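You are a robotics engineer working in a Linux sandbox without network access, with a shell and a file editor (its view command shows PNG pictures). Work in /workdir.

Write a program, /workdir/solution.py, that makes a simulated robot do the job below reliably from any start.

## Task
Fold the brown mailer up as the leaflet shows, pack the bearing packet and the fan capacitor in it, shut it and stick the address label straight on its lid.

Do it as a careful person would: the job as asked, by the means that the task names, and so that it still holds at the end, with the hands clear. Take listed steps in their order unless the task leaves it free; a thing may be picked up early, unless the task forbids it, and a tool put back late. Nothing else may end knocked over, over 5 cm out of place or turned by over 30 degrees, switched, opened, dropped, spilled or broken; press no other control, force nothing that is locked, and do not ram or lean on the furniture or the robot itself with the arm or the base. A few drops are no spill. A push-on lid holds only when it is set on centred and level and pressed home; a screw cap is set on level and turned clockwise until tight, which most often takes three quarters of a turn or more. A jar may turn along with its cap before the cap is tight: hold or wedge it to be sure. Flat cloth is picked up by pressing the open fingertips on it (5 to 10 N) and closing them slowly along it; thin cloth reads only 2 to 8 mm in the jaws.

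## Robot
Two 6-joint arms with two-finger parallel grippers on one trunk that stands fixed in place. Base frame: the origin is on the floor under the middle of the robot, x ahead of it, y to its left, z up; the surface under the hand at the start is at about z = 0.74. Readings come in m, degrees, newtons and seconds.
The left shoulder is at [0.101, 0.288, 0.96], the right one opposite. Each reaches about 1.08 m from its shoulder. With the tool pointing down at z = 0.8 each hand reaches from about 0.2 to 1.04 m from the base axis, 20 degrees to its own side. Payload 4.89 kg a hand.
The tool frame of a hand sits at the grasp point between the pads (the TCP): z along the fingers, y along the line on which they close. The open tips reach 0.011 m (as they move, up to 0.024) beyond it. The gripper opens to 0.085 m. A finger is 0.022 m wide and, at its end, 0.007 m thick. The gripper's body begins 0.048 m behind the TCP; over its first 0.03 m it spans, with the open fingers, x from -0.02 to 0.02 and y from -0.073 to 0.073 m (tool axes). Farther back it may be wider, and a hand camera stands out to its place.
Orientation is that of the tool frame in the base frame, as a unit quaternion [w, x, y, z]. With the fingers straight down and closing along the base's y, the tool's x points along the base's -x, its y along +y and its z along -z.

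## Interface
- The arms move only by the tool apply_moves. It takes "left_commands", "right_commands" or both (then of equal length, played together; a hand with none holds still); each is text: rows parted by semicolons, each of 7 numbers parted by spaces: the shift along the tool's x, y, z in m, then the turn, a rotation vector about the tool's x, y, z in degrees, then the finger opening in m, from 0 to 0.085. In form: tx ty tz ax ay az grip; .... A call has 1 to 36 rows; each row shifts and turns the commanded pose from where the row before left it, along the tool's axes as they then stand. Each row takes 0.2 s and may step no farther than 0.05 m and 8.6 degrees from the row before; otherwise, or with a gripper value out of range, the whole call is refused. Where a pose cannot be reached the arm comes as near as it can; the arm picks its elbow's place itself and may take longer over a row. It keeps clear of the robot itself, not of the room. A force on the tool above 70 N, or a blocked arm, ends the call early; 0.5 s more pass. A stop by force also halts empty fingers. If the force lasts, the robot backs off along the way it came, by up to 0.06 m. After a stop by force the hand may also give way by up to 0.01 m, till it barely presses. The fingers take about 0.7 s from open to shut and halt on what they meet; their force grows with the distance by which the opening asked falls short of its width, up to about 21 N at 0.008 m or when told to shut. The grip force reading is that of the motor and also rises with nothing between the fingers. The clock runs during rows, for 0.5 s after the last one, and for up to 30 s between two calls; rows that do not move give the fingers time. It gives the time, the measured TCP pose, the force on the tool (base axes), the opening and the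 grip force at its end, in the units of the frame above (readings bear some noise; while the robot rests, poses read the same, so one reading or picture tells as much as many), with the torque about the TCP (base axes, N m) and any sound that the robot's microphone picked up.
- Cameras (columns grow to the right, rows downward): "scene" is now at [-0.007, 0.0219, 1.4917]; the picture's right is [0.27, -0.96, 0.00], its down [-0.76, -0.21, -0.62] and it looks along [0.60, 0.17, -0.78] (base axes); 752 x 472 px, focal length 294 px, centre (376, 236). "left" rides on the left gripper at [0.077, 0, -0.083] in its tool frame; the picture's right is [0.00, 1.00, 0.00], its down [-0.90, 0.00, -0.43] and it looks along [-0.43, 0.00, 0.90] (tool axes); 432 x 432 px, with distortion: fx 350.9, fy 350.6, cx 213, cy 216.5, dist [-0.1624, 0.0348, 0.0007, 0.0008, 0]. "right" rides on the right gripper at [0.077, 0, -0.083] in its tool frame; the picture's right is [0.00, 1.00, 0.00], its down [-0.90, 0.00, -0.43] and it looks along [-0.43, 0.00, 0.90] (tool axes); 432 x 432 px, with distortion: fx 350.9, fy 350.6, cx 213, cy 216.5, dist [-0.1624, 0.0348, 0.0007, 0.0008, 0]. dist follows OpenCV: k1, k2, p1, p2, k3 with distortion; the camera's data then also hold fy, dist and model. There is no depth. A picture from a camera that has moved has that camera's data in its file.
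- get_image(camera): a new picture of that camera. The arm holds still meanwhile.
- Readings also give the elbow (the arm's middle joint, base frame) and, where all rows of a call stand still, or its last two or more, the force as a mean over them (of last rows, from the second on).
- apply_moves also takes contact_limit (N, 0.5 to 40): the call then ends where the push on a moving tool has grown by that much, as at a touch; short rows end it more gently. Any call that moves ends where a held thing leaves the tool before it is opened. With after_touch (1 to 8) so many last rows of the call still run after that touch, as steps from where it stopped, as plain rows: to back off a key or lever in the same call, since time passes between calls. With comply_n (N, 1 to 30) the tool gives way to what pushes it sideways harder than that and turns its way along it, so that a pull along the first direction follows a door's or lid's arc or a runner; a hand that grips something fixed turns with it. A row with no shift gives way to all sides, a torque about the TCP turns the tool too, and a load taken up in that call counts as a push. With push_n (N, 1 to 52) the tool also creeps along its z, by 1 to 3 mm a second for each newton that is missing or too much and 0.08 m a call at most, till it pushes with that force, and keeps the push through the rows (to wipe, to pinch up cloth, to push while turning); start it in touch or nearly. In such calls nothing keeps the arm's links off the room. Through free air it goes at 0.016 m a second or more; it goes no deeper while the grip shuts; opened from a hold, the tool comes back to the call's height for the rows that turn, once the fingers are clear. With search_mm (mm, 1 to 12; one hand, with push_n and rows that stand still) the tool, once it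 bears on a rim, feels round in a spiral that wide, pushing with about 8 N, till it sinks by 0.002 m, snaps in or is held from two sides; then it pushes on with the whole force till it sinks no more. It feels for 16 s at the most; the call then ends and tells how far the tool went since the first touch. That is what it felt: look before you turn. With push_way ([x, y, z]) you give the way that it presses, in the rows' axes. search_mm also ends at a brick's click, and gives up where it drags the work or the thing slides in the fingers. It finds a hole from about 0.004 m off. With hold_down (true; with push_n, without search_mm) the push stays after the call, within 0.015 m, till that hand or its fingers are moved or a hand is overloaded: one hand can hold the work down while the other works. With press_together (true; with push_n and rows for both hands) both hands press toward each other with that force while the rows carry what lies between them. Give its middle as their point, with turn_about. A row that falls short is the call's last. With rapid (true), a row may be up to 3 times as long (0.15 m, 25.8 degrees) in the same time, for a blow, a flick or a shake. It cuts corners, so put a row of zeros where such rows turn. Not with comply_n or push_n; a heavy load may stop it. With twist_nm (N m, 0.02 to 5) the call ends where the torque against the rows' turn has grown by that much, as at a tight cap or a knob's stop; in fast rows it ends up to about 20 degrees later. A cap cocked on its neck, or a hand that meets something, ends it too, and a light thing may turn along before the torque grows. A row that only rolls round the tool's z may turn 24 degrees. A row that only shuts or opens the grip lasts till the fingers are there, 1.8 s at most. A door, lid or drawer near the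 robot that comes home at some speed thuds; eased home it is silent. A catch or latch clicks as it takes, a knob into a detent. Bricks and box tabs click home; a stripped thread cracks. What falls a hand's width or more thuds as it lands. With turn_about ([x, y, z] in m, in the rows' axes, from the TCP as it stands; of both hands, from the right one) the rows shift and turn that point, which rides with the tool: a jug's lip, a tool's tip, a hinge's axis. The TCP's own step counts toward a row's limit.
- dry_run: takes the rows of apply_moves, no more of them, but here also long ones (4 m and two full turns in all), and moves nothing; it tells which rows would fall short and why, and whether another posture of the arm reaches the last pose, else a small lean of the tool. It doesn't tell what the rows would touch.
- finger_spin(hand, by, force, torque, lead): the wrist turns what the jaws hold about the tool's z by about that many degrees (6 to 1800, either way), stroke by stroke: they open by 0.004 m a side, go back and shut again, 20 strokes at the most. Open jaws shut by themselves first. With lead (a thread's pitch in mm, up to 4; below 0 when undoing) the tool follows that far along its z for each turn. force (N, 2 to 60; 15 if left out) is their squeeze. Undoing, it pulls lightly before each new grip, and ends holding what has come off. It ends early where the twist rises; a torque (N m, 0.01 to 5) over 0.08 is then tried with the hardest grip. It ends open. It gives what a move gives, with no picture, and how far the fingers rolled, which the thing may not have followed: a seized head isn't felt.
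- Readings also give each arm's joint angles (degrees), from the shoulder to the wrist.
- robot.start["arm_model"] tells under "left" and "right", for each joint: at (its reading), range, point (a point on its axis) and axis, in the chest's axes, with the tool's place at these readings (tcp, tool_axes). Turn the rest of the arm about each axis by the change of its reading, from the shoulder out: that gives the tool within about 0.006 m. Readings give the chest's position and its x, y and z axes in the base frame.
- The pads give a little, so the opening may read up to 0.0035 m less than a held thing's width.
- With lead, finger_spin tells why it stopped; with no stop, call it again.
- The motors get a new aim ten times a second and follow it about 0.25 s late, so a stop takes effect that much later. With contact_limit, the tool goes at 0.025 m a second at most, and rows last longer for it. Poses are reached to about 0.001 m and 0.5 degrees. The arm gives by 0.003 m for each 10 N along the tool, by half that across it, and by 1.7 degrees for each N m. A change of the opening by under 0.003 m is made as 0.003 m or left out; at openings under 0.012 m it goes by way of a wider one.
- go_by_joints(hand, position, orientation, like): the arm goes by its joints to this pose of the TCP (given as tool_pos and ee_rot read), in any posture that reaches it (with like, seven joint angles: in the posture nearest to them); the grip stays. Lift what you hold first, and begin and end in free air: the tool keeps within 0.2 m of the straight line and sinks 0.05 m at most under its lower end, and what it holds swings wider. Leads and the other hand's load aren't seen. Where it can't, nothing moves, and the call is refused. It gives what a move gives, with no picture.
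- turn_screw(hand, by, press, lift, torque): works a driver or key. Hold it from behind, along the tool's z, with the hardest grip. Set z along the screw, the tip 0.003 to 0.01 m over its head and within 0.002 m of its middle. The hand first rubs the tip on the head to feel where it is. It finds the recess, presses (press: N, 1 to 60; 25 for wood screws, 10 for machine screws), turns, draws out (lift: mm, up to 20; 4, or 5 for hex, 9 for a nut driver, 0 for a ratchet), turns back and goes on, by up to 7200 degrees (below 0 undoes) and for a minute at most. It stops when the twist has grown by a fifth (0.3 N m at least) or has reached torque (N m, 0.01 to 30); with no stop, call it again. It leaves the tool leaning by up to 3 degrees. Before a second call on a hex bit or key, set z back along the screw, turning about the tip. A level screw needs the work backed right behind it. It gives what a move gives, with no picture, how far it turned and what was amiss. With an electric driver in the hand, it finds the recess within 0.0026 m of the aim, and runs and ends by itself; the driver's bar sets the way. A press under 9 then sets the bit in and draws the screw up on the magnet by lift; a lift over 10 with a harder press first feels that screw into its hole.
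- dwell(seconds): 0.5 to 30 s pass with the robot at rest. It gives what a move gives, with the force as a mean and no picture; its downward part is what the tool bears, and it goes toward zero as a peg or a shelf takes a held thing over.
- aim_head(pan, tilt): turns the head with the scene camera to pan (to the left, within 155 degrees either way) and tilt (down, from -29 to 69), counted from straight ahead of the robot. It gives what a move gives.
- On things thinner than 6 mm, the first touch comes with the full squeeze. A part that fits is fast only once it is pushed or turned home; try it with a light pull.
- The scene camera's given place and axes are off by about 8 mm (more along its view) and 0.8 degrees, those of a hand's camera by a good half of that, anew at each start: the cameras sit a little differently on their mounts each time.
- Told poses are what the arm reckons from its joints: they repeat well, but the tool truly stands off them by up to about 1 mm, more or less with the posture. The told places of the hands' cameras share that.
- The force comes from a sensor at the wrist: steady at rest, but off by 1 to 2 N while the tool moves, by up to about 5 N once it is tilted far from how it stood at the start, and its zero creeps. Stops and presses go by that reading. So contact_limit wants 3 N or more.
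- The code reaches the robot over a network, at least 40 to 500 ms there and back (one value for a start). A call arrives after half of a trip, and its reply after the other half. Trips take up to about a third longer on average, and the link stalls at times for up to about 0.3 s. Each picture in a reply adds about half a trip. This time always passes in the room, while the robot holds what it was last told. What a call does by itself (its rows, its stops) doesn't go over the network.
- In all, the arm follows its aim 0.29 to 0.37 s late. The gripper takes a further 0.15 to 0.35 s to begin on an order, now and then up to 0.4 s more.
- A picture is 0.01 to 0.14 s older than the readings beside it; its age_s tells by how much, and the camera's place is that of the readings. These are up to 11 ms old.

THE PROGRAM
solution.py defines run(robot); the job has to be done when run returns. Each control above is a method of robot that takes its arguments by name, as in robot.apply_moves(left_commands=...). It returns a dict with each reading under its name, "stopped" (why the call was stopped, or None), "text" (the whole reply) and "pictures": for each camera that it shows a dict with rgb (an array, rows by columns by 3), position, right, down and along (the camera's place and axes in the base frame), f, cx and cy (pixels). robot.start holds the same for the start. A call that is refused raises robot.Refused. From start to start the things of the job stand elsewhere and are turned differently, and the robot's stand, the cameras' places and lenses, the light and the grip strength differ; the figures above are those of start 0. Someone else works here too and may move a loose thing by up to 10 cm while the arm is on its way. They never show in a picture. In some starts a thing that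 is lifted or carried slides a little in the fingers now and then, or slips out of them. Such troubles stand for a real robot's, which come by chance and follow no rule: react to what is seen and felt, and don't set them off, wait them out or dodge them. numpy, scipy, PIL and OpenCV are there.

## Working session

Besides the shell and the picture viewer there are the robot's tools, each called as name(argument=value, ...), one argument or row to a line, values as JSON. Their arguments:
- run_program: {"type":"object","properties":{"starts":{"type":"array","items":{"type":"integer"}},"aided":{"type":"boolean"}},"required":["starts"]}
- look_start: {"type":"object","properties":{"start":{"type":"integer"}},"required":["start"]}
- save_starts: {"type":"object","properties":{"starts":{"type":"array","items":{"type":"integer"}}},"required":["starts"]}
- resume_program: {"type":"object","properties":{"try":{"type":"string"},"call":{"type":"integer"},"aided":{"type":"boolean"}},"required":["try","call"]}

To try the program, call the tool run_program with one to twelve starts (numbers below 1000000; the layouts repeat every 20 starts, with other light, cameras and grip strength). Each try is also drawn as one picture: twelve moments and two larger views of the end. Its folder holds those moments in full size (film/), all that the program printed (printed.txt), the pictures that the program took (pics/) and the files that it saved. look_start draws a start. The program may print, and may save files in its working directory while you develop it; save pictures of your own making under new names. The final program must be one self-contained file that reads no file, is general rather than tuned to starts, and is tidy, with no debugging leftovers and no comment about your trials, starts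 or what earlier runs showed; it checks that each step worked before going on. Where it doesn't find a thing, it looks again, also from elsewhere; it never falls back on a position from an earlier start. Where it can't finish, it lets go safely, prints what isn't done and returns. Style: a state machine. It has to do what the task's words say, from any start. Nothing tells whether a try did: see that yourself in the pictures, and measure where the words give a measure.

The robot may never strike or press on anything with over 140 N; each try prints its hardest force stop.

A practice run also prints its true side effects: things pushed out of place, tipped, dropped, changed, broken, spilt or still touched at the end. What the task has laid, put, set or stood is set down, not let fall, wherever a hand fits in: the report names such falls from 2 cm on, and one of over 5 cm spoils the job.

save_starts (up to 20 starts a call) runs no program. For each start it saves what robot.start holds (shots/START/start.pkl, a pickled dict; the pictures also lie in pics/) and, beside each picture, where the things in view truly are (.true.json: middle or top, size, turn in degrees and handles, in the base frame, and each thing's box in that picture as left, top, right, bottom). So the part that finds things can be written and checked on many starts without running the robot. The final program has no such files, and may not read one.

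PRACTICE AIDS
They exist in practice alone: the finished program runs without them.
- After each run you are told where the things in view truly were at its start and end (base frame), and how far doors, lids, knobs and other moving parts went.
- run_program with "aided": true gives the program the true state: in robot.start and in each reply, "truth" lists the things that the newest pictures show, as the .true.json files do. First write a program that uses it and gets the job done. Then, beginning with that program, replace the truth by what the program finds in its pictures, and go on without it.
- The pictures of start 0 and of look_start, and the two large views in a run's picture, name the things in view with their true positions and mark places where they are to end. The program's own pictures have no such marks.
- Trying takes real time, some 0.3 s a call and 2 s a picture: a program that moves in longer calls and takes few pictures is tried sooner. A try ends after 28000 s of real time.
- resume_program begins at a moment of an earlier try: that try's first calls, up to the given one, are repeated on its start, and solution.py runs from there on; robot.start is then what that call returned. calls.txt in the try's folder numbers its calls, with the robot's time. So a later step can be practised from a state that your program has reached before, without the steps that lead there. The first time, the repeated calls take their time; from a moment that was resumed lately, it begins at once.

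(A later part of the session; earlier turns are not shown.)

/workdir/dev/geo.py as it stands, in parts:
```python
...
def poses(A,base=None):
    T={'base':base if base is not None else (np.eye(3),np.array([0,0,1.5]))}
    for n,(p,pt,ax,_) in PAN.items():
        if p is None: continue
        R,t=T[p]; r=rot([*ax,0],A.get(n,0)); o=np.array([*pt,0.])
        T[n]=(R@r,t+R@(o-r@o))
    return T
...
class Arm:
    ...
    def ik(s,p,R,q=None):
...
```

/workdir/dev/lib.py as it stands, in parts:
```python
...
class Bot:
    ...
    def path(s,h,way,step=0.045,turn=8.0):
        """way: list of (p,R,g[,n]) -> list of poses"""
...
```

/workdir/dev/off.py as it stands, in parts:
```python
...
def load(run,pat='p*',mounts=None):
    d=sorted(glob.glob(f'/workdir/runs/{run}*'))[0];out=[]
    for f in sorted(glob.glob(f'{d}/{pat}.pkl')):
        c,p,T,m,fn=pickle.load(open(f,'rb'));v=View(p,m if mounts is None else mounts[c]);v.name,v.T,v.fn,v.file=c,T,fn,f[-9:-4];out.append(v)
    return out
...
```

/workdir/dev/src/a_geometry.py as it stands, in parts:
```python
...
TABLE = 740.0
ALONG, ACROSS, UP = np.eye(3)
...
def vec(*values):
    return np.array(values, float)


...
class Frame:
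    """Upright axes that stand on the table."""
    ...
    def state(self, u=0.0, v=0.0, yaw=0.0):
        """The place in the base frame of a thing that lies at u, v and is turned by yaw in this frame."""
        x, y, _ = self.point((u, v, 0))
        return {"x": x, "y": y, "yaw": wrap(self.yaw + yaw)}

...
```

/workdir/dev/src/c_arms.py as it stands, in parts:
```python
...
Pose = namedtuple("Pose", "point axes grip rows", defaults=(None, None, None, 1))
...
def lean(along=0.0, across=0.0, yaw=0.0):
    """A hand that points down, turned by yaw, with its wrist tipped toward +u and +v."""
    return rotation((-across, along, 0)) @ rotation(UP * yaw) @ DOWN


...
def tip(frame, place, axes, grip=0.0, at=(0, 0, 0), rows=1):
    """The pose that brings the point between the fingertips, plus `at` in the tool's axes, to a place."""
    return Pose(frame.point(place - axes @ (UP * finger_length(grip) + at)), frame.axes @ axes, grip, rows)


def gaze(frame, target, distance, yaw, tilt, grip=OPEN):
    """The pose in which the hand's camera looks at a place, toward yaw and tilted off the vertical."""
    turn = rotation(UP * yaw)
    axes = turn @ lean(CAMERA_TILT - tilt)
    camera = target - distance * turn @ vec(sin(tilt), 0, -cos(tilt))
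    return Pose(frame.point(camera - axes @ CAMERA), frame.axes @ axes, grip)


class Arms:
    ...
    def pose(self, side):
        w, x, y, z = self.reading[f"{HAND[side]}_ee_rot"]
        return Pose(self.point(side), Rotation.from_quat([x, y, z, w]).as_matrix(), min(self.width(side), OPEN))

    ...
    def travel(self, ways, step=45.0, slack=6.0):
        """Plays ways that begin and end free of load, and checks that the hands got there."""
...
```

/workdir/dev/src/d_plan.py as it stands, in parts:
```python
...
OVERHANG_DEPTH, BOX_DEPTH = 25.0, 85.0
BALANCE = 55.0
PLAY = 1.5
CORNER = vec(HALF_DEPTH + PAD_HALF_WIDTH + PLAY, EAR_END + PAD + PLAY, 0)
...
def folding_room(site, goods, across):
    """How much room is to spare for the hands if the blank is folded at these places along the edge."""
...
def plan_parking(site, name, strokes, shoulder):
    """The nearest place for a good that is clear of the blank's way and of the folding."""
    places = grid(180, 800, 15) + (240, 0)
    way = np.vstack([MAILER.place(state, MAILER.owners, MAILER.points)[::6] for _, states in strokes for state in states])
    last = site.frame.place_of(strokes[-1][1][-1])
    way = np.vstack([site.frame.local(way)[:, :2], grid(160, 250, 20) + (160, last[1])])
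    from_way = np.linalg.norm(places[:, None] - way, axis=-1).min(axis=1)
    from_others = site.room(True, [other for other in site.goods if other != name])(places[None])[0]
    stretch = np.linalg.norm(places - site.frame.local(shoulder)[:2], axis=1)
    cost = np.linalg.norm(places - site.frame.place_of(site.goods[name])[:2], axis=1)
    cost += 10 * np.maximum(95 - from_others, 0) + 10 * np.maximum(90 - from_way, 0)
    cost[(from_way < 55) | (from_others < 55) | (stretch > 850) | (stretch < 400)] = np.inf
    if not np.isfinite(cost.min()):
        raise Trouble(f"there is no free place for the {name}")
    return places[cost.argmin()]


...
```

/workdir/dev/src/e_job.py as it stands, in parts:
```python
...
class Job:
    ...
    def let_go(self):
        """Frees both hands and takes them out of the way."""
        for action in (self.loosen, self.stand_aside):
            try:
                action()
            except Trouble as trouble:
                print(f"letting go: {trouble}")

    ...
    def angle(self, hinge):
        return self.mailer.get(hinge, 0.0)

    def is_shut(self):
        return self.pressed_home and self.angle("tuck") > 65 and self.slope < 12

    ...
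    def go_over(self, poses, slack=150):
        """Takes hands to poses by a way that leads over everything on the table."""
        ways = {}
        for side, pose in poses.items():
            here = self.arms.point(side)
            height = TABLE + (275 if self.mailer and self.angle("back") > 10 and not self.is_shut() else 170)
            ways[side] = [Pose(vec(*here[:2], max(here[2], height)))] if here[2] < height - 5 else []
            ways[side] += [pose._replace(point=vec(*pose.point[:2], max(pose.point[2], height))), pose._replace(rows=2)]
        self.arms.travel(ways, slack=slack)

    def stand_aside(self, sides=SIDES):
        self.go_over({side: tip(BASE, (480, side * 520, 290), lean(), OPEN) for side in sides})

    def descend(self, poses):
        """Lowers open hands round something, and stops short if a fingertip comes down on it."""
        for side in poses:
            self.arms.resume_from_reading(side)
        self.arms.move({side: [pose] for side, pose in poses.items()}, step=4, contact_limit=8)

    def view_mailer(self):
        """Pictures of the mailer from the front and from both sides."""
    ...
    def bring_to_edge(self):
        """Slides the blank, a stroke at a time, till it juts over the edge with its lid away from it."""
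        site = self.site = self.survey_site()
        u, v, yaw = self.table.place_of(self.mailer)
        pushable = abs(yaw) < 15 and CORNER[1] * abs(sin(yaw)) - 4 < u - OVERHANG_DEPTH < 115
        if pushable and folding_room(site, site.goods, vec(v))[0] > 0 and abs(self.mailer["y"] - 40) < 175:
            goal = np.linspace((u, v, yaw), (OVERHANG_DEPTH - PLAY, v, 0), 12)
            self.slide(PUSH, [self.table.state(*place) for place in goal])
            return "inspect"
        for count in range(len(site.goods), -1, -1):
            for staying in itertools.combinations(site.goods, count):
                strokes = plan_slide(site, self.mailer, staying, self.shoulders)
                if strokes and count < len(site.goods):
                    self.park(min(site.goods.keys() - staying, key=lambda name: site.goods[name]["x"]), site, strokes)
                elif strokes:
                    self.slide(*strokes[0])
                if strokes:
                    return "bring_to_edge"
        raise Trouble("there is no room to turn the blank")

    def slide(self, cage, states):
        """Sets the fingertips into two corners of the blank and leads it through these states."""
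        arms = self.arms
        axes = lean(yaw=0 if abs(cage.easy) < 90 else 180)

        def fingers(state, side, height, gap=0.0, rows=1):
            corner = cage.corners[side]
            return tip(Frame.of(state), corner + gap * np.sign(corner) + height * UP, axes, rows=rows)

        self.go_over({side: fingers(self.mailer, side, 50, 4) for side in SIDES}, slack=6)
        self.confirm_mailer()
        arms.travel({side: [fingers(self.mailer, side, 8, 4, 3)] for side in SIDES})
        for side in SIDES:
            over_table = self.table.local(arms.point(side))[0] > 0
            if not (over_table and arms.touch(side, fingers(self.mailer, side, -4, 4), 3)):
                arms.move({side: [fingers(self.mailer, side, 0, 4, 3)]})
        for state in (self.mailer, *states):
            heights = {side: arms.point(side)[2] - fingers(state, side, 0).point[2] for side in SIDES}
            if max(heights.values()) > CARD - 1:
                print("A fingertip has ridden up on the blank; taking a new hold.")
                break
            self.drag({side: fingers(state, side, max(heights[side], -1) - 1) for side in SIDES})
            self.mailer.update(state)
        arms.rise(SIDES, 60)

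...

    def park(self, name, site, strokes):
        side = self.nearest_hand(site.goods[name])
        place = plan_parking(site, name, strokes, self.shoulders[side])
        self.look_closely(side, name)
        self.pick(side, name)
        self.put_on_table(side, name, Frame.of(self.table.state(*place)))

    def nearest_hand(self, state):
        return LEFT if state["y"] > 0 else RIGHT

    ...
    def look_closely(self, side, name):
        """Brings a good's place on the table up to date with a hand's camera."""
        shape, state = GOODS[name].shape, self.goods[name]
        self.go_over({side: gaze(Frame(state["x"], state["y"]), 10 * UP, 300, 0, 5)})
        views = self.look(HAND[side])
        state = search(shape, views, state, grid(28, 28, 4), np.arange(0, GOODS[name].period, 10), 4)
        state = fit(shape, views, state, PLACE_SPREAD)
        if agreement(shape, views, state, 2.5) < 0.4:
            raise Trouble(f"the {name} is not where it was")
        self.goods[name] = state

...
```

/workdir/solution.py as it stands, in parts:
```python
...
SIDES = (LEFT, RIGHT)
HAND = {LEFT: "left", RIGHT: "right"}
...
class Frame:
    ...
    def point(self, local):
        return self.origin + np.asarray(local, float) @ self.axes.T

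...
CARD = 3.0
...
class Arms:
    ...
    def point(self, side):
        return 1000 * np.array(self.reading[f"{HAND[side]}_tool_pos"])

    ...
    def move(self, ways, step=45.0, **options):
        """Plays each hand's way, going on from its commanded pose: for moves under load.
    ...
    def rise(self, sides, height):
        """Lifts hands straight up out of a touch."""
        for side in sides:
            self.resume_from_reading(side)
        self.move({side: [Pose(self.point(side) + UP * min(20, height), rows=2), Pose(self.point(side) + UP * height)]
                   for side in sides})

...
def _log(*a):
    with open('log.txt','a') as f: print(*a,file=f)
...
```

```bash
cd /workdir; python3 - <<'E'
p='dev/src/e_job.py';s=open(p).read()
a=s.index("        for state in (self.mailer, *states):");b=s.index("    def park(self")
s=s[:a]+'''        way, stops, stop = [dict(self.mailer), *states], 0, ""
        while way and stops < 25:
            heights = {side: arms.point(side)[2] - fingers(way[0], side, 0).point[2] for side in SIDES}
            if max(heights.values()) > CARD - 1:
                break
            # A fingertip has to bear on the table, or it rides up on the card. One that snags is eased for a step.
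            press = {side: -0.4 if HAND[side] in stop else 1.0 for side in SIDES}
            try:
                arms.move({side: [fingers(way[0], side, max(heights[side], -1) - press[side], rows=2)] for side in SIDES},
                          step=10)
                self.mailer.update(way.pop(0))
                stop = ""
            except Trouble as trouble:
                stops, stop = stops + 1, str(trouble)
        arms.rise(SIDES, 60)

'''+s[b:]
open(p,'w').write(s)
E
cat > dev/x.py <<'E'
def experiment(j):
    for i in range(14):
        j.visits[j.state]+=1
        try: j.state=getattr(j,j.state)()
        except Trouble as t:
            j.let_go(); j.state='inspect'
        if j.state not in('inspect','bring_to_edge'): break
    _log('END',j.state)
E
dev/mk; cat dev/x.py >> solution.py; cat dev/r
```

```text
#!/bin/bash
# r [run]: one-screen verdict of each start
R=${1:-$(ls /workdir/runs | tail -1 | cut -d_ -f1)}
for d in $(ls -d /workdir/runs/${R}*); do echo "== $(basename $d)"; grep -E 'TROUBLE|SEEN stuck|SHORT' $d/log.txt | cut -c1-170 | sed 's/ [lr]:.*SHORT/ SHORT/' | uniq | head -${N:-7}; grep STOP $d/log.txt | grep -v -E 'left the to|changed by as' | cut -c1-200|head -3; grep STATE $d/log.txt | awk '{print $2}' | grep -v inspect | uniq -c | awk '$1>1{printf "%s x%s, ",$2,$1}'; grep END $d/log.txt | sed 's/{.*} troubles//' ; done
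```

run_program(
  starts=[1,6,9],
  aided=true,
)

```text
start 1: the program ran to its end; ended at 124 s after 95 calls; force stops 0; side effects: none; picture: runs/068_start1/film.png
truly, at the start (base frame, m): brown mailer middle [0.728, 0.023, 0.741], turned 26.0 degrees; bearing packet middle [0.544, 0.485, 0.749], turned 132.0 degrees; brown mailer inside top [0.727, 0.027, 0.743], turned 26.0 degrees; fan capacitor middle [0.737, 0.407, 0.749], turned -172.0 degrees; address label middle [0.585, -0.279, 0.81], turned -124.0 degrees; brown mailer left front ear middle [0.659, -0.113, 0.741], turned to -0.0 degrees (shut 90.0, open 0.0); brown mailer tuck flap middle [0.608, 0.267, 0.741], turned to -0.0 degrees (shut 90.0, open 0.0); brown mailer left wall top middle [0.581, -0.05, 0.741], turned to 0.0 degrees (shut 90.0, open 0.0); brown mailer left outer wall middle [0.612, -0.034, 0.741], turned to 0.0 degrees (shut 90.0, open 0.0); brown mailer left inner wall middle [0.55, -0.065, 0.741], turned to 0.0 degrees (shut 90.0, open 0.0); label feeder middle [0.63, -0.31, 0.792], turned -124.0 degrees; brown mailer front wall middle [0.77, -0.06, 0.741], turned to 0.0 degrees (shut 90.0, open 0.0); brown mailer left back ear middle [0.578, 0.051, 0.741], turned to 0.0 degrees (shut 90.0, open 0.0); brown mailer lid middle [0.647, 0.189, 0.741], turned to -0.0 degrees (shut 90.0, open 0.0); brown mailer right lid wing middle [0.745, 0.239, 0.741], turned to 0.0 degrees (shut 90.0, open 0.0); brown mailer back wall middle [0.687, 0.107, 0.741], turned to -0.0 degrees (shut 90.0, open 0.0)
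truly, at the end (base frame, m): brown mailer middle [0.475, 0.102, 0.742], turned -90.0 degrees; bearing packet middle [0.544, 0.485, 0.749], turned 132.0 degrees; brown mailer inside top [0.479, 0.102, 0.743], turned -90.0 degrees; fan capacitor middle [0.737, 0.407, 0.749], turned -172.0 degrees; address label middle [0.585, -0.279, 0.81], turned -124.0 degrees; brown mailer left wall top middle [0.475, 0.267, 0.742], turned to 0.1 degrees (shut 90.0, open 0.0); brown mailer right wall top middle [0.476, -0.063, 0.742], turned to 0.2 degrees (shut 90.0, open 0.0); brown mailer left inner wall middle [0.475, 0.301, 0.742], turned to 0.0 degrees (shut 90.0, open 0.0); brown mailer right inner wall middle [0.476, -0.097, 0.742], turned to 0.1 degrees (shut 90.0, open 0.0); brown mailer left outer wall middle [0.475, 0.232, 0.741], turned to -0.0 degrees (shut 90.0, open 0.0); brown mailer right outer wall middle [0.476, -0.028, 0.741], turned to -0.0 degrees (shut 90.0, open 0.0); brown mailer left back ear middle [0.567, 0.225, 0.742], turned to 0.6 degrees (shut 90.0, open 0.0); brown mailer right back ear middle [0.568, -0.02, 0.742], turned to 1.0 degrees (shut 90.0, open 0.0); brown mailer right front ear middle [0.384, -0.021, 0.742], turned to 0.7 degrees (shut 90.0, open 0.0); brown mailer left front ear middle [0.383, 0.224, 0.742], turned to 0.1 degrees (shut 90.0, open 0.0); brown mailer left lid wing middle [0.66, 0.213, 0.742], turned to 0.0 degrees (shut 90.0, open 0.0)
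truly, parts that move: brown mailer left front ear turns from 90 (shut) to 0 (open) degrees: -0 at the start, -0 to 0.3 on the way, 0.1 at the end; brown mailer tuck flap turns from 90 (shut) to 0 (open) degrees: -0 at the start, -0 to -0 on the way, 0 at the end; brown mailer left wall top turns from 90 (shut) to 0 (open) degrees: 0 at the start, 0 to 0.1 on the way, 0.1 at the end; brown mailer left outer wall turns from 90 (shut) to 0 (open) degrees: 0 at the start, 0 to 0.1 on the way, -0 at the end; brown mailer left inner wall turns from 90 (shut) to 0 (open) degrees: 0 at the start, 0 to 0 on the way, 0 at the end; brown mailer front wall turns from 90 (shut) to 0 (open) degrees: 0 at the start, 0 to 0.1 on the way, 0 at the end; brown mailer left back ear turns from 90 (shut) to 0 (open) degrees: 0 at the start, 0 to 1.1 on the way, 0.6 at the end; brown mailer lid turns from 90 (shut) to 0 (open) degrees: -0 at the start, -0 to -0 on the way, -0 at the end

start 6: the program ran to its end; ended at 137 s after 91 calls; force stops 3, the hardest at 70 N; side effects: none; picture: runs/068_start6/film.png
truly, at the start (base frame, m): brown mailer middle [0.563, 0.084, 0.741], turned -29.0 degrees; bearing packet middle [0.451, 0.319, 0.749], turned -131.0 degrees; brown mailer inside top [0.565, 0.088, 0.743], turned -29.0 degrees; fan capacitor middle [0.552, 0.485, 0.749], turned 167.0 degrees; address label middle [0.51, -0.286, 0.81], turned -82.0 degrees; label feeder middle [0.565, -0.278, 0.792], turned -82.0 degrees; brown mailer right front ear middle [0.626, -0.055, 0.741], turned to -0.0 degrees (shut 90.0, open 0.0); brown mailer right wall top middle [0.707, 0.004, 0.741], turned to 0.0 degrees (shut 90.0, open 0.0); brown mailer right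 inner wall middle [0.737, -0.013, 0.741], turned to 0.0 degrees (shut 90.0, open 0.0); brown mailer right outer wall middle [0.677, 0.021, 0.741], turned to 0.0 degrees (shut 90.0, open 0.0); brown mailer front wall middle [0.518, 0.003, 0.741], turned to 0.0 degrees (shut 90.0, open 0.0); brown mailer right back ear middle [0.715, 0.105, 0.741], turned to 0.0 degrees (shut 90.0, open 0.0); brown mailer left lid wing middle [0.557, 0.3, 0.741], turned to 0.0 degrees (shut 90.0, open 0.0); brown mailer tuck flap middle [0.695, 0.322, 0.741], turned to -0.0 degrees (shut 90.0, open 0.0); brown mailer left front ear middle [0.412, 0.063, 0.741], turned to -0.0 degrees (shut 90.0, open 0.0); brown mailer lid middle [0.653, 0.245, 0.741], turned to -0.0 degrees (shut 90.0, open 0.0)
truly, at the end (base frame, m): brown mailer middle [0.376, 0.132, 0.742], turned -90.0 degrees; bearing packet middle [0.443, 0.564, 0.749], turned -90.0 degrees; brown mailer inside top [0.38, 0.132, 0.743], turned -90.0 degrees; fan capacitor middle [0.552, 0.485, 0.749], turned 167.0 degrees; address label middle [0.51, -0.286, 0.81], turned -82.0 degrees; brown mailer left wall top middle [0.377, 0.297, 0.742], turned to 0.1 degrees (shut 90.0, open 0.0); brown mailer right wall top middle [0.376, -0.033, 0.742], turned to 0.1 degrees (shut 90.0, open 0.0); brown mailer left inner wall middle [0.377, 0.331, 0.742], turned to 0.0 degrees (shut 90.0, open 0.0); brown mailer right inner wall middle [0.376, -0.067, 0.742], turned to 0.0 degrees (shut 90.0, open 0.0); brown mailer left outer wall middle [0.377, 0.262, 0.741], turned to -0.0 degrees (shut 90.0, open 0.0); brown mailer right outer wall middle [0.376, 0.002, 0.741], turned to -0.0 degrees (shut 90.0, open 0.0); brown mailer left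 back ear middle [0.468, 0.254, 0.742], turned to 0.1 degrees (shut 90.0, open 0.0); brown mailer right back ear middle [0.468, 0.009, 0.742], turned to 0.0 degrees (shut 90.0, open 0.0); brown mailer left front ear middle [0.285, 0.254, 0.742], turned to 0.0 degrees (shut 90.0, open 0.0); brown mailer right front ear middle [0.285, 0.01, 0.742], turned to 0.1 degrees (shut 90.0, open 0.0); brown mailer left lid wing middle [0.562, 0.242, 0.742], turned to 0.0 degrees (shut 90.0, open 0.0)
truly, parts that move: brown mailer right front ear turns from 90 (shut) to 0 (open) degrees: -0 at the start, -0 to 0.2 on the way, 0.1 at the end; brown mailer right wall top turns from 90 (shut) to 0 (open) degrees: 0 at the start, 0 to 0.1 on the way, 0.1 at the end; brown mailer right inner wall turns from 90 (shut) to 0 (open) degrees: 0 at the start, 0 to 0 on the way, 0 at the end; brown mailer right outer wall turns from 90 (shut) to 0 (open) degrees: 0 at the start, 0 to 0.1 on the way, -0 at the end; brown mailer front wall turns from 90 (shut) to 0 (open) degrees: 0 at the start, 0 to 0 on the way, 0 at the end; brown mailer right back ear turns from 90 (shut) to 0 (open) degrees: 0 at the start, 0 to 0.1 on the way, 0 at the end; brown mailer left lid wing turns from 90 (shut) to 0 (open) degrees: 0 at the start, 0 to 0 on the way, 0 at the end; brown mailer tuck flap turns from 90 (shut) to 0 (open) degrees: -0 at the start, -0 to -0 on the way, -0 at the end

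start 9: the program ran to its end; ended at 93 s after 67 calls; force stops 0; side effects: none; picture: runs/068_start9/film.png
truly, at the start (base frame, m): brown mailer middle [0.722, -0.057, 0.741], turned -56.0 degrees; bearing packet middle [0.668, 0.227, 0.749], turned 20.0 degrees; brown mailer inside top [0.725, -0.055, 0.743], turned -56.0 degrees; fan capacitor middle [0.869, 0.235, 0.749], turned -149.0 degrees; address label middle [0.711, -0.475, 0.81], turned -80.0 degrees; brown mailer right front ear middle [0.715, -0.21, 0.741], turned to -0.0 degrees (shut 90.0, open 0.0); label feeder middle [0.766, -0.466, 0.792], turned -80.0 degrees; brown mailer left inner wall middle [0.61, 0.108, 0.741], turned to 0.0 degrees (shut 90.0, open 0.0); brown mailer left wall top middle [0.63, 0.08, 0.741], turned to 0.0 degrees (shut 90.0, open 0.0); brown mailer right inner wall middle [0.833, -0.222, 0.741], turned to 0.0 degrees (shut 90.0, open 0.0); brown mailer right wall top middle [0.814, -0.193, 0.741], turned to 0.0 degrees (shut 90.0, open 0.0); brown mailer left outer wall middle [0.649, 0.051, 0.741], turned to 0.0 degrees (shut 90.0, open 0.0); brown mailer right outer wall middle [0.795, -0.164, 0.741], turned to 0.0 degrees (shut 90.0, open 0.0); brown mailer front wall middle [0.645, -0.109, 0.741], turned to 0.0 degrees (shut 90.0, open 0.0); brown mailer left front ear middle [0.577, -0.007, 0.741], turned to -0.0 degrees (shut 90.0, open 0.0); brown mailer left back ear middle [0.729, 0.096, 0.741], turned to 0.0 degrees (shut 90.0, open 0.0)
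truly, at the end (base frame, m): brown mailer middle [0.575, -0.059, 0.742], turned -90.0 degrees; bearing packet middle [0.668, 0.227, 0.749], turned 20.0 degrees; brown mailer inside top [0.579, -0.059, 0.743], turned -90.0 degrees; fan capacitor middle [0.869, 0.235, 0.749], turned -149.0 degrees; address label middle [0.711, -0.475, 0.81], turned -80.0 degrees; brown mailer right wall top middle [0.576, -0.224, 0.742], turned to 0.1 degrees (shut 90.0, open 0.0); brown mailer left wall top middle [0.574, 0.105, 0.742], turned to 0.1 degrees (shut 90.0, open 0.0); brown mailer right inner wall middle [0.576, -0.259, 0.742], turned to 0.0 degrees (shut 90.0, open 0.0); brown mailer left inner wall middle [0.574, 0.14, 0.742], turned to 0.0 degrees (shut 90.0, open 0.0); brown mailer right outer wall middle [0.576, -0.189, 0.741], turned to -0.0 degrees (shut 90.0, open 0.0); brown mailer left outer wall middle [0.574, 0.071, 0.741], turned to -0.0 degrees (shut 90.0, open 0.0); brown mailer right back ear middle [0.667, -0.181, 0.742], turned to 0.0 degrees (shut 90.0, open 0.0); brown mailer left back ear middle [0.666, 0.063, 0.742], turned to 0.7 degrees (shut 90.0, open 0.0); brown mailer right front ear middle [0.484, -0.182, 0.742], turned to 1.0 degrees (shut 90.0, open 0.0); brown mailer left front ear middle [0.483, 0.063, 0.742], turned to 0.0 degrees (shut 90.0, open 0.0); brown mailer right lid wing middle [0.761, -0.169, 0.742], turned to 0.1 degrees (shut 90.0, open 0.0)
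truly, parts that move: brown mailer right front ear turns from 90 (shut) to 0 (open) degrees: -0 at the start, -0 to 1.1 on the way, 1 at the end; brown mailer left inner wall turns from 90 (shut) to 0 (open) degrees: 0 at the start, 0 to 0 on the way, 0 at the end; brown mailer left wall top turns from 90 (shut) to 0 (open) degrees: 0 at the start, 0 to 0.1 on the way, 0.1 at the end; brown mailer right inner wall turns from 90 (shut) to 0 (open) degrees: 0 at the start, 0 to 0 on the way, 0 at the end; brown mailer right wall top turns from 90 (shut) to 0 (open) degrees: 0 at the start, 0 to 0.1 on the way, 0.1 at the end; brown mailer left outer wall turns from 90 (shut) to 0 (open) degrees: 0 at the start, 0 to 0 on the way, -0 at the end; brown mailer right outer wall turns from 90 (shut) to 0 (open) degrees: 0 at the start, 0 to 0 on the way, -0 at the end; brown mailer front wall turns from 90 (shut) to 0 (open) degrees: 0 at the start, 0 to 0 on the way, -0 at the end
```

```bash
cd /workdir; cat dev/geo.py | head -60; python3 - <<'E'
import json,glob
for k in range(20):
    T={}
    for f in glob.glob(f'shots/{k}/pics/*.true.json')+glob.glob(f'shots/{k}/*.true.json'):
        d=json.load(open(f))
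        for t in (d if isinstance(d,list) else d.get('things',[])): T[t['name']]=t
    print(k,' | '.join(f"{n.split()[-1][:4]} {1000*T[n]['centre'][0]:.0f},{1000*T[n]['centre'][1]:.0f},{T[n]['yaw']:.0f}" if n in T else '-' for n in('brown mailer','bearing packet','fan capacitor','address label')))
E
sed -n '/^Good/,/^LABEL/p' dev/src/a_geometry.py | head -30
```

```text
"""offline geometry: blank model, gripper point cloud, clearance, arm IK"""
from lib2 import *
import pickle
def mirror(P): return [(u,-v) for u,v in P]
def sym(P): return list(P)+mirror(P)[::-1]
def panels():
    D={'base':(None,None,None,sym([(-61.6,98.2),(61.6,98.2)]))}
    D['F']=('base',(-61.6,0),(0,1),sym([(-122,96),(-61.6,96)]))
    D['B']=('base',(61.6,0),(0,-1),sym([(61.6,96),(124.6,96)]))
    D['lid']=('B',(124.6,0),(0,-1),sym([(124.6,87),(244.3,87)]))
    D['tuck']=('lid',(244.3,0),(0,-1),sym([(244.3,81),(282,81),(295,76),(300,63)]))
    for s,n in((1,'L'),(-1,'R')):
        m=lambda P:[(u,s*v) for u,v in P]
        D['e'+n+'F']=('F',(0,s*95),(s,0),m([(-63,95),(-63,151),(-105,151),(-118,127),(-120,95)]))
        D['e'+n+'B']=('B',(0,s*95),(s,0),m([(63,95),(63,151),(105,151),(118,127),(120,95)]))
        D['w'+n]=('lid',(0,s*87),(s,0),m([(128,87),(131,97),(140,110),(179,138),(219,138),(237,100),(237,87)]))
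        D[n+'o']=('base',(0,s*98.2),(s,0),m([(-61.6,98.2),(-61.6,161.3),(61.6,161.3),(61.6,98.2)]))
        D[n+'t']=(n+'o',(0,s*161.3),(s,0),m([(-58,161.3),(-58,168),(58,168),(58,161.3)]))
        D[n+'i']=(n+'t',(0,s*168),(s,0),m([(-57.5,168),(-54,227.5),(54,227.5),(57.5,168)]))
    return D
PAN=panels()
def poses(A,base=None):
    T={'base':base if base is not None else (np.eye(3),np.array([0,0,1.5]))}
    for n,(p,pt,ax,_) in PAN.items():
        if p is None: continue
        R,t=T[p]; r=rot([*ax,0],A.get(n,0)); o=np.array([*pt,0.])
        T[n]=(R@r,t+R@(o-r@o))
    return T
def gripper(g=0):
    """points in tool axes (mm, from the TCP)"""
    P=[];tip=reach(g);w=g*500
    def box(x,y0,y1,h0,h1,st=3.):
        X,Y,H=np.meshgrid(np.linspace(-x,x,int(2*x/st)+2),np.linspace(y0,y1,int(abs(y1-y0)/st)+2),np.linspace(h0,h1,int(abs(h1-h0)/st)+2))
        P.append(np.stack([X.ravel(),Y.ravel(),-H.ravel()],1))
    for s in(1,-1):
        box(11,s*w,s*(w+6.5),-tip,-tip+37)
        box(11,s*(w+6.5),s*(w+13),-tip+7,-tip+40)
        f=g/0.085
        a=np.array([30+44*f,20+15*f]);b=np.array([62+12*f,64+20*f]);c=np.array([w+13,-tip+37])
        for p,q,x in((c,a,11),(a,b,14),(b,np.array([40,100]),19)):
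            for t in np.linspace(0,1,14):
                y,h=p+(q-p)*t; P.append(np.array([[xx,s*y,-h] for xx in(-x,0,x)]))
    box(19,-20,20,48,100,6)
    for h in np.arange(100,245,8):
        a=np.linspace(0,2*np.pi,24,endpoint=False);r=37.5 if h<150 else 45
        P.append(np.stack([r*np.cos(a),r*np.sin(a),-h+0*a],1))
    X,Y,H=np.meshgrid(np.linspace(38,97,10),np.linspace(-21,21,6),np.linspace(81,115,6));P.append(np.stack([X.ravel(),Y.ravel(),-H.ravel()],1))
    X,Y,H=np.meshgrid(np.linspace(-54,-30,5),np.linspace(-12,12,4),np.linspace(82,122,6));P.append(np.stack([X.ravel(),Y.ravel(),-H.ravel()],1))
    return np.vstack(P)
_G={}
def pdist(Q,poly):
    poly=np.array(poly,float);a=poly;b=np.roll(poly,-1,0);d=b-a
    r=Q[:,None,:2]-a;t=np.clip((r*d).sum(-1)/(d*d).sum(-1),0,1)
    e=np.linalg.norm(r-t[...,None]*d,axis=-1).min(1)
    cr=((a[:,1]>Q[:,None,1])!=(b[:,1]>Q[:,None,1]))&(Q[:,None,0]<a[:,0]+(Q[:,None,1]-a[:,1])*d[:,0]/np.where(d[:,1]==0,1e-9,d[:,1]))
    e=np.where(cr.sum(1)%2==1,0,e)
    return np.hypot(e,Q[:,2])-1.5
def cloud(tip,R,g=0,off=(0,0,0)):
    if g not in _G:_G[g]=gripper(g)
    p=np.array(tip,float)-R@(np.array([0,0,reach(g)])+off)
0 mail 490,82,-89 | pack 679,474,154 | capa 579,408,7 | labe 745,-123,-117
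1 mail 728,23,26 | pack 544,485,132 | capa 737,407,-172 | labe 585,-279,-124
2 mail 589,108,167 | pack 444,358,59 | capa 431,257,-53 | labe 721,-198,-126
3 mail 717,120,-171 | pack 726,363,16 | capa 606,441,-56 | labe 562,-246,-69
4 mail 741,93,-165 | pack 665,408,-1 | capa 781,328,121 | labe 806,-261,-127
5 mail 650,256,-100 | pack 669,552,-132 | capa 881,460,125 | labe 792,-137,-97
6 mail 563,84,-29 | pack 451,319,-131 | capa 552,485,167 | labe 510,-286,-82
7 mail 665,-43,-73 | pack 923,271,-76 | capa 816,325,50 | labe 926,-406,-61
8 mail 635,62,-103 | pack 930,150,-27 | capa 868,310,-43 | labe 825,-233,-87
9 mail 722,-57,-56 | pack 668,227,20 | capa 869,235,-149 | labe 711,-475,-80
10 mail 713,56,-124 | pack 620,395,1 | capa 784,376,58 | labe 882,-254,-64
11 mail 603,13,-73 | pack 604,372,-109 | capa 642,256,-84 | labe 807,-191,-68
12 mail 654,74,127 | pack 764,315,51 | capa 621,412,-149 | labe 601,-286,-82
13 mail 624,17,-64 | pack 633,322,-167 | capa 780,321,145 | labe 737,-273,-60
14 mail 699,-147,73 | pack 567,123,88 | capa 724,217,-34 | labe 809,-424,-83
15 mail 631,30,-115 | pack 618,330,-152 | capa 727,376,120 | labe 748,-281,-81
16 mail 718,-102,-97 | pack 605,190,-152 | capa 733,326,32 | labe 766,-416,-67
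17 mail 611,143,-161 | pack 751,313,-2 | capa 623,372,75 | labe 720,-216,-121
18 mail 614,72,-123 | pack 538,375,17 | capa 644,333,-66 | labe 789,-250,-100
19 mail 581,209,-78 | pack 721,434,15 | capa 624,496,103 | labe 598,-190,-113
Good = namedtuple("Good", "shape length footprint period berth shove lean")
GOODS = {
    "bearing packet": Good(Shape("red", 18, 4, {"body": Panel(rectangle(52, 52))}),
                           52, rectangle(52, 52), 90, (29, 22), 0, -18),
    "fan capacitor": Good(Shape("black", 19, 4, {"body": Panel(rectangle(55, 32))}),
                          55, rectangle(55, 50), 180, (-26, -22), 15, 0),
}
```

```bash
cd /workdir; sed -n 60,120p dev/geo.py; grep -E "SHORT|TROUBLE" runs/057_start8/log.txt | head -3 | cut -c1-330
```

```text
    p=np.array(tip,float)-R@(np.array([0,0,reach(g)])+off)
    return _G[g]@R.T+p,_G[g]
def clear(tip,R,A,g=0,off=(0,0,0),base=None,edge=-25,show=12):
    W,G=cloud(tip,R,g,off);out=[]
    for n,(Rp,t) in poses(A,base).items():
        d=pdist((W-t)@Rp,PAN[n][3]);i=d.argmin()
        if d[i]<show: out.append(f'{n}:{d[i]:.0f}(h{-G[i,2]:.0f})')
    d=np.hypot(np.maximum(W[:,2],0),np.maximum(edge-W[:,0],0));i=d.argmin()
    if d[i]<show: out.append(f'table:{d[i]:.0f}(h{-G[i,2]:.0f})')
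    return ' '.join(out)
class Arm:
    def __init__(s,start,h):
        m=start['arm_model'][h];s.m=m;s.k=[0,1,3,4,5,6]
        s.at=np.array(m['at'])[s.k];s.pt=np.array(m['point'])[s.k];s.ax=np.array(m['axis'])[s.k];s.rg=np.array(m['range'])[s.k]
        s.Rc=np.array(start['chest axes']).T;s.pc=np.array(start['chest position'])
    def fk(s,q):
        R=np.eye(3);t=np.zeros(3);pts=[];axs=[]
        for i in range(6):
            pts.append(R@s.pt[i]+t);axs.append(R@s.ax[i])
            r=rot(s.ax[i],q[i]-s.at[i]);t=t+R@(s.pt[i]-r@s.pt[i]);R=R@r
        p=R@np.array(s.m['tcp'])+t
        return s.Rc@p+s.pc,s.Rc@R@np.array(s.m['tool_axes']).T,np.array(pts)@s.Rc.T+s.pc,np.array(axs)@s.Rc.T
    def ik(s,p,R,q=None):
        q=s.at.copy() if q is None else np.array(q,float)
        for _ in range(200):
            p0,R0,pts,axs=s.fk(q)
            e=np.r_[p-p0,0.3*Rot.from_matrix(R@R0.T).as_rotvec()]
            if np.linalg.norm(e)<1e-4: break
            J=np.vstack([np.cross(axs,p0-pts).T,0.3*axs.T])
            d=np.degrees(np.linalg.solve(J.T@J+1e-4*np.eye(6),J.T@e));q=q+d*min(1,10/np.abs(d).max())
        return q,np.linalg.norm(e),min((q-s.rg[:,0]).min(),(s.rg[:,1]-q).min())
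def margin(tip,R,A,g=0,off=(0,0,0),skip=(),hmin=-5,edge=-25,cap=40):
    W,G=cloud(tip,R,g,off);m=-G[:,2]>hmin;W=W[m];G=G[m];best=(cap,'')
    for n,(Rp,t) in poses(A).items():
        if n in skip: continue
        Q=(W-t)@Rp;k=np.abs(Q[:,2])<best[0]+2
        if not k.any(): continue
        d=pdist(Q[k],PAN[n][3]);i=d.argmin()
        if d[i]<best[0]: best=(d[i],f'{n}(h{-G[k][i,2]:.0f})')
    d=np.hypot(np.maximum(W[:,2],0),np.maximum(edge-W[:,0],0));i=d.argmin()
    if d[i]<best[0]: best=(d[i],f'table(h{-G[i,2]:.0f})')
    return best
def search(f,dus,dvs,yaws,top=6):
    out=[]
    for du in dus:
        for dv in dvs:
            for y in yaws:
                m=min(f(lean(du,dv,y)));out.append((round(m[0],1),du,dv,y,m[1]))
    out.sort(reverse=True);print(*out[:top],sep='\n')
from scipy.spatial import cKDTree
def hh(a,b):
    """a,b: (tip,R,g,off)"""
    A,GA=cloud(*a);B,GB=cloud(*b);d,j=cKDTree(B).query(A);i=d.argmin()
    return round(d[i],1),f'hand(h{-GA[i,2]:.0f}/h{-GB[j[i],2]:.0f})'
#199 [472] look_closely:1332 l:198.2,129.5,329.6 F=0,-0,-1 w=85.0 SHORT left hand out of reach, approached as far as the arm can: row 5 (row 5: joint 3 at its end (1 is at the shoulder); short by 0.043 m and 1.0 degrees)
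TROUBLE pack the left hand did not reach its place
#201 [475] loosen:841 l:197.7,129.5,333.7 F=0,-1,-1 w=85.0 r:-107.4,-566.6,300.2 F=-1,1,0 w=85.0 SHORT left hand out of reach, approached as far as the arm can: row 1 (row 1: joint 3 at its end (1 is at the shoulder); short by 0.006 m and 0.0 degrees)
```

```bash
cd /workdir/dev; cat > /tmp/t.py <<'E'
import sys;sys.path.insert(0,'/workdir/dev')
import geo,pickle,numpy as np
st=pickle.load(open('/workdir/shots/8/start.pkl','rb'))
A=geo.Arm(st,'left');print(A.rg.tolist())
exec(''.join(open(f'/workdir/dev/src/{f}.py').read() for f in('a_geometry','b_vision','c_arms','d_plan','e_job')))
def m(p):
    q,e,mg=A.ik(p.point/1000,p.axes);return f'{q[2]:4.0f}' if e<1e-3 else '   X'
for x,y in((800,300),(870,310),(930,150),(930,300),(1000,150),(1000,400),(880,560),(700,650)):
    F=Frame(x,y);d=np.hypot(x-101,y-288)
    print(x,y,f'd={d:.0f}','gaze',*[m(gaze(F,10*UP,300,0,t)) for t in(5,15,25,35,45)],'| pick lean0',*[m(tip(F,z*UP,lean(0),60)) for z in(8,63,93,145)],'| -18',*[m(tip(F,z*UP,lean(-18),60)) for z in(8,63,93,145)],'| -18 yaw55',*[m(tip(Frame(x,y,-55),z*UP,lean(-18),60)) for z in(8,93,145)])
E
python3 /tmp/t.py
```

```text
[[-170.0, 170.0], [-95.0, 112.0], [2.0, 164.0], [-66.0, 273.0], [-170.0, 170.0], [-175.0, 175.0]]
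800 300 d=699 gaze   32   60   79   96  110 | pick lean0   77   76   74   71 | -18   93   93   92   90 | -18 yaw55   89   87   85
870 310 d=769 gaze    X   38   64   83   98 | pick lean0   60   58   57   53 | -18   79   79   78   76 | -18 yaw55   74   72   69
930 150 d=840 gaze    X    X   32   59   77 | pick lean0   22   18   13    X | -18   54   53   52   50 | -18 yaw55   50   48   45
930 300 d=829 gaze    X    X   46   69   86 | pick lean0   39   37   35   30 | -18   64   64   63   60 | -18 yaw55   58   56   53
1000 150 d=910 gaze    X    X    X   37   61 | pick lean0    X    X    X    X | -18   26   25   23   17 | -18 yaw55   16    8    X
1000 400 d=906 gaze    X    X   13   53   73 | pick lean0    X    X    X    X | -18   45   45   43   40 | -18 yaw55   32   28   22
880 560 d=825 gaze    X   31   60   79   95 | pick lean0   56   54   52   49 | -18   76   75   74   72 | -18 yaw55   65   62   60
700 650 d=700 gaze   59   77   93  106  119 | pick lean0   92   90   89   86 | -18  106  105  104  102 | -18 yaw55   95   93   90
```

```bash
cd /workdir; grep -A32 "^#199 " runs/057_start8/texts.txt | grep -v "right_\|chest\|head\|elbow\|torque" | cut -c1-900; grep -B3 -A1 "^#199 " runs/057_start8/log.txt | cut -c1-160
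```

```text
#199 [472] look_closely:1332 l:198.2,129.5,329.6 F=0,-0,-1 w=85.0 SHORT left hand out of reach, approached as far as the arm can: row 5 (row 5: joint 3 at its end (1 is at the shoulder); short by 0.043 m and 1.0 degrees) 
 clock: 472.3
left_tool_pos: [0.7894, 0.1758, 1.0802]
left_ee_rot: [-0.132, 0.0, 0.991, -0.001]
left_contact_force: [0.2, -0.5, -0.8]
left_grip_width: 0.0852
left_gripper_force: 0.1
left_joint angles: [7.8, 59.5, 0.0, 5.7, 50.2, 87.9, 7.6]
left hand out of reach, approached as far as the arm can: row 5 (row 5: joint 3 at its end (1 is at the shoulder); short by 0.043 m and 1.0 degrees)
left joints allow a turn about the tool's z of: [180.0, -160.0]
#200 [474] loosen:840 l:198.3,129.6,329.3 F=0,-1,-1 w=85.0 r:-107.3,-566.5,290.0 F=-1,0,0 w=85.0 
 clock: 473.9
left_tool_pos: [0.7895, 0.1759, 1.0799]
left_ee_rot: [-0.132, 0.0, 0.991, -0.001]
left_contact_force: [0.1, -0.9, -1.0]
left_mean force: [0.06, -0.67, -0.97]
left_grip_width: 0.0852
left_gripper_force: 0.1
left_joint angles: [7.8, 59.6, 0.0, 5.6, 50.1, 87.9, 7.6]
#196 [470] find_good:930 l:40.3,153.2,396.7 F=-0,-1,-1 w=85.0
#197 [470] find_good:931 pic left
#198 [470] find_good:931 pic scene
#199 [472] look_closely:1332 l:198.2,129.5,329.6 F=0,-0,-1 w=85.0 SHORT left hand out of reach, approached as far as the arm can: row 5 (row 5: joint 3 at its e
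   SEEN look_closely bearing packet 932.5,150.2,59.9 err 2.5,0.2,-3.1
```

```bash
cd /workdir; python3 - <<'E'
p='dev/src/e_job.py';s=open(p).read()
def rep(a,b,n=1):
    global s
    assert s.count(a)==n,(a,s.count(a));s=s.replace(a,b)
a=s.index("        ways = {}\n        for side, pose in poses.items():");b=s.index("    def stand_aside")
s=s[:a]+'''        height = TABLE + (275 if self.mailer and self.angle("back") > 10 and not self.is_shut() else 170)

        def aloft(side, point):
            shoulder = self.shoulders[side][:2]
            share = min(1, EASY_REACH / np.linalg.norm(point[:2] - shoulder))
            return point if point[2] > height - 5 else vec(*shoulder + share * (point[:2] - shoulder), height)

        self.arms.travel({side: [Pose(aloft(side, self.arms.point(side))), pose._replace(point=aloft(side, pose.point)),
                                 pose._replace(rows=2)] for side, pose in poses.items()}, slack=slack)

    def stretch(self, state):
        """How far a thing is from the shoulder of the hand that is nearest to it."""
        return np.linalg.norm((state["x"], state["y"]) - self.shoulders[self.nearest_hand(state)][:2])

'''+s[b:]
rep("""        if pushable and folding_room(site, site.goods, vec(v))[0] > 0 and abs(self.mailer["y"] - 40) < 175:""",
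"""        handy = [name for name, state in site.goods.items() if self.stretch(state) < EASY_REACH]
        roomy = len(handy) == len(site.goods) and folding_room(site, handy, vec(v))[0] > 0
        if pushable and roomy and abs(self.mailer["y"] - 40) < 175:""")
rep("""        for count in range(len(site.goods), -1, -1):
            for staying in itertools.combinations(site.goods, count):""","""        for count in range(len(handy), -1, -1):
            for staying in itertools.combinations(handy, count):""")
rep("""        self.go_over({side: gaze(Frame(state["x"], state["y"]), 10 * UP, 300, 0, 5)})""",
"""        tilt = np.interp(self.stretch(state), (640, 900), (5, 45))
        self.go_over({side: gaze(Frame(state["x"], state["y"]), 10 * UP, 300, 0, tilt)})""")
open(p,'w').write(s)
p='dev/src/d_plan.py';s=open(p).read()
rep("BALANCE = 55.0\n","EASY_REACH = 760.0\nBALANCE = 55.0\n")
rep("(stretch > 850) | (stretch < 400)","(stretch > EASY_REACH - 60) | (stretch < 400)")
open(p,'w').write(s)
E
dev/mk
```

```text
(no output)
```

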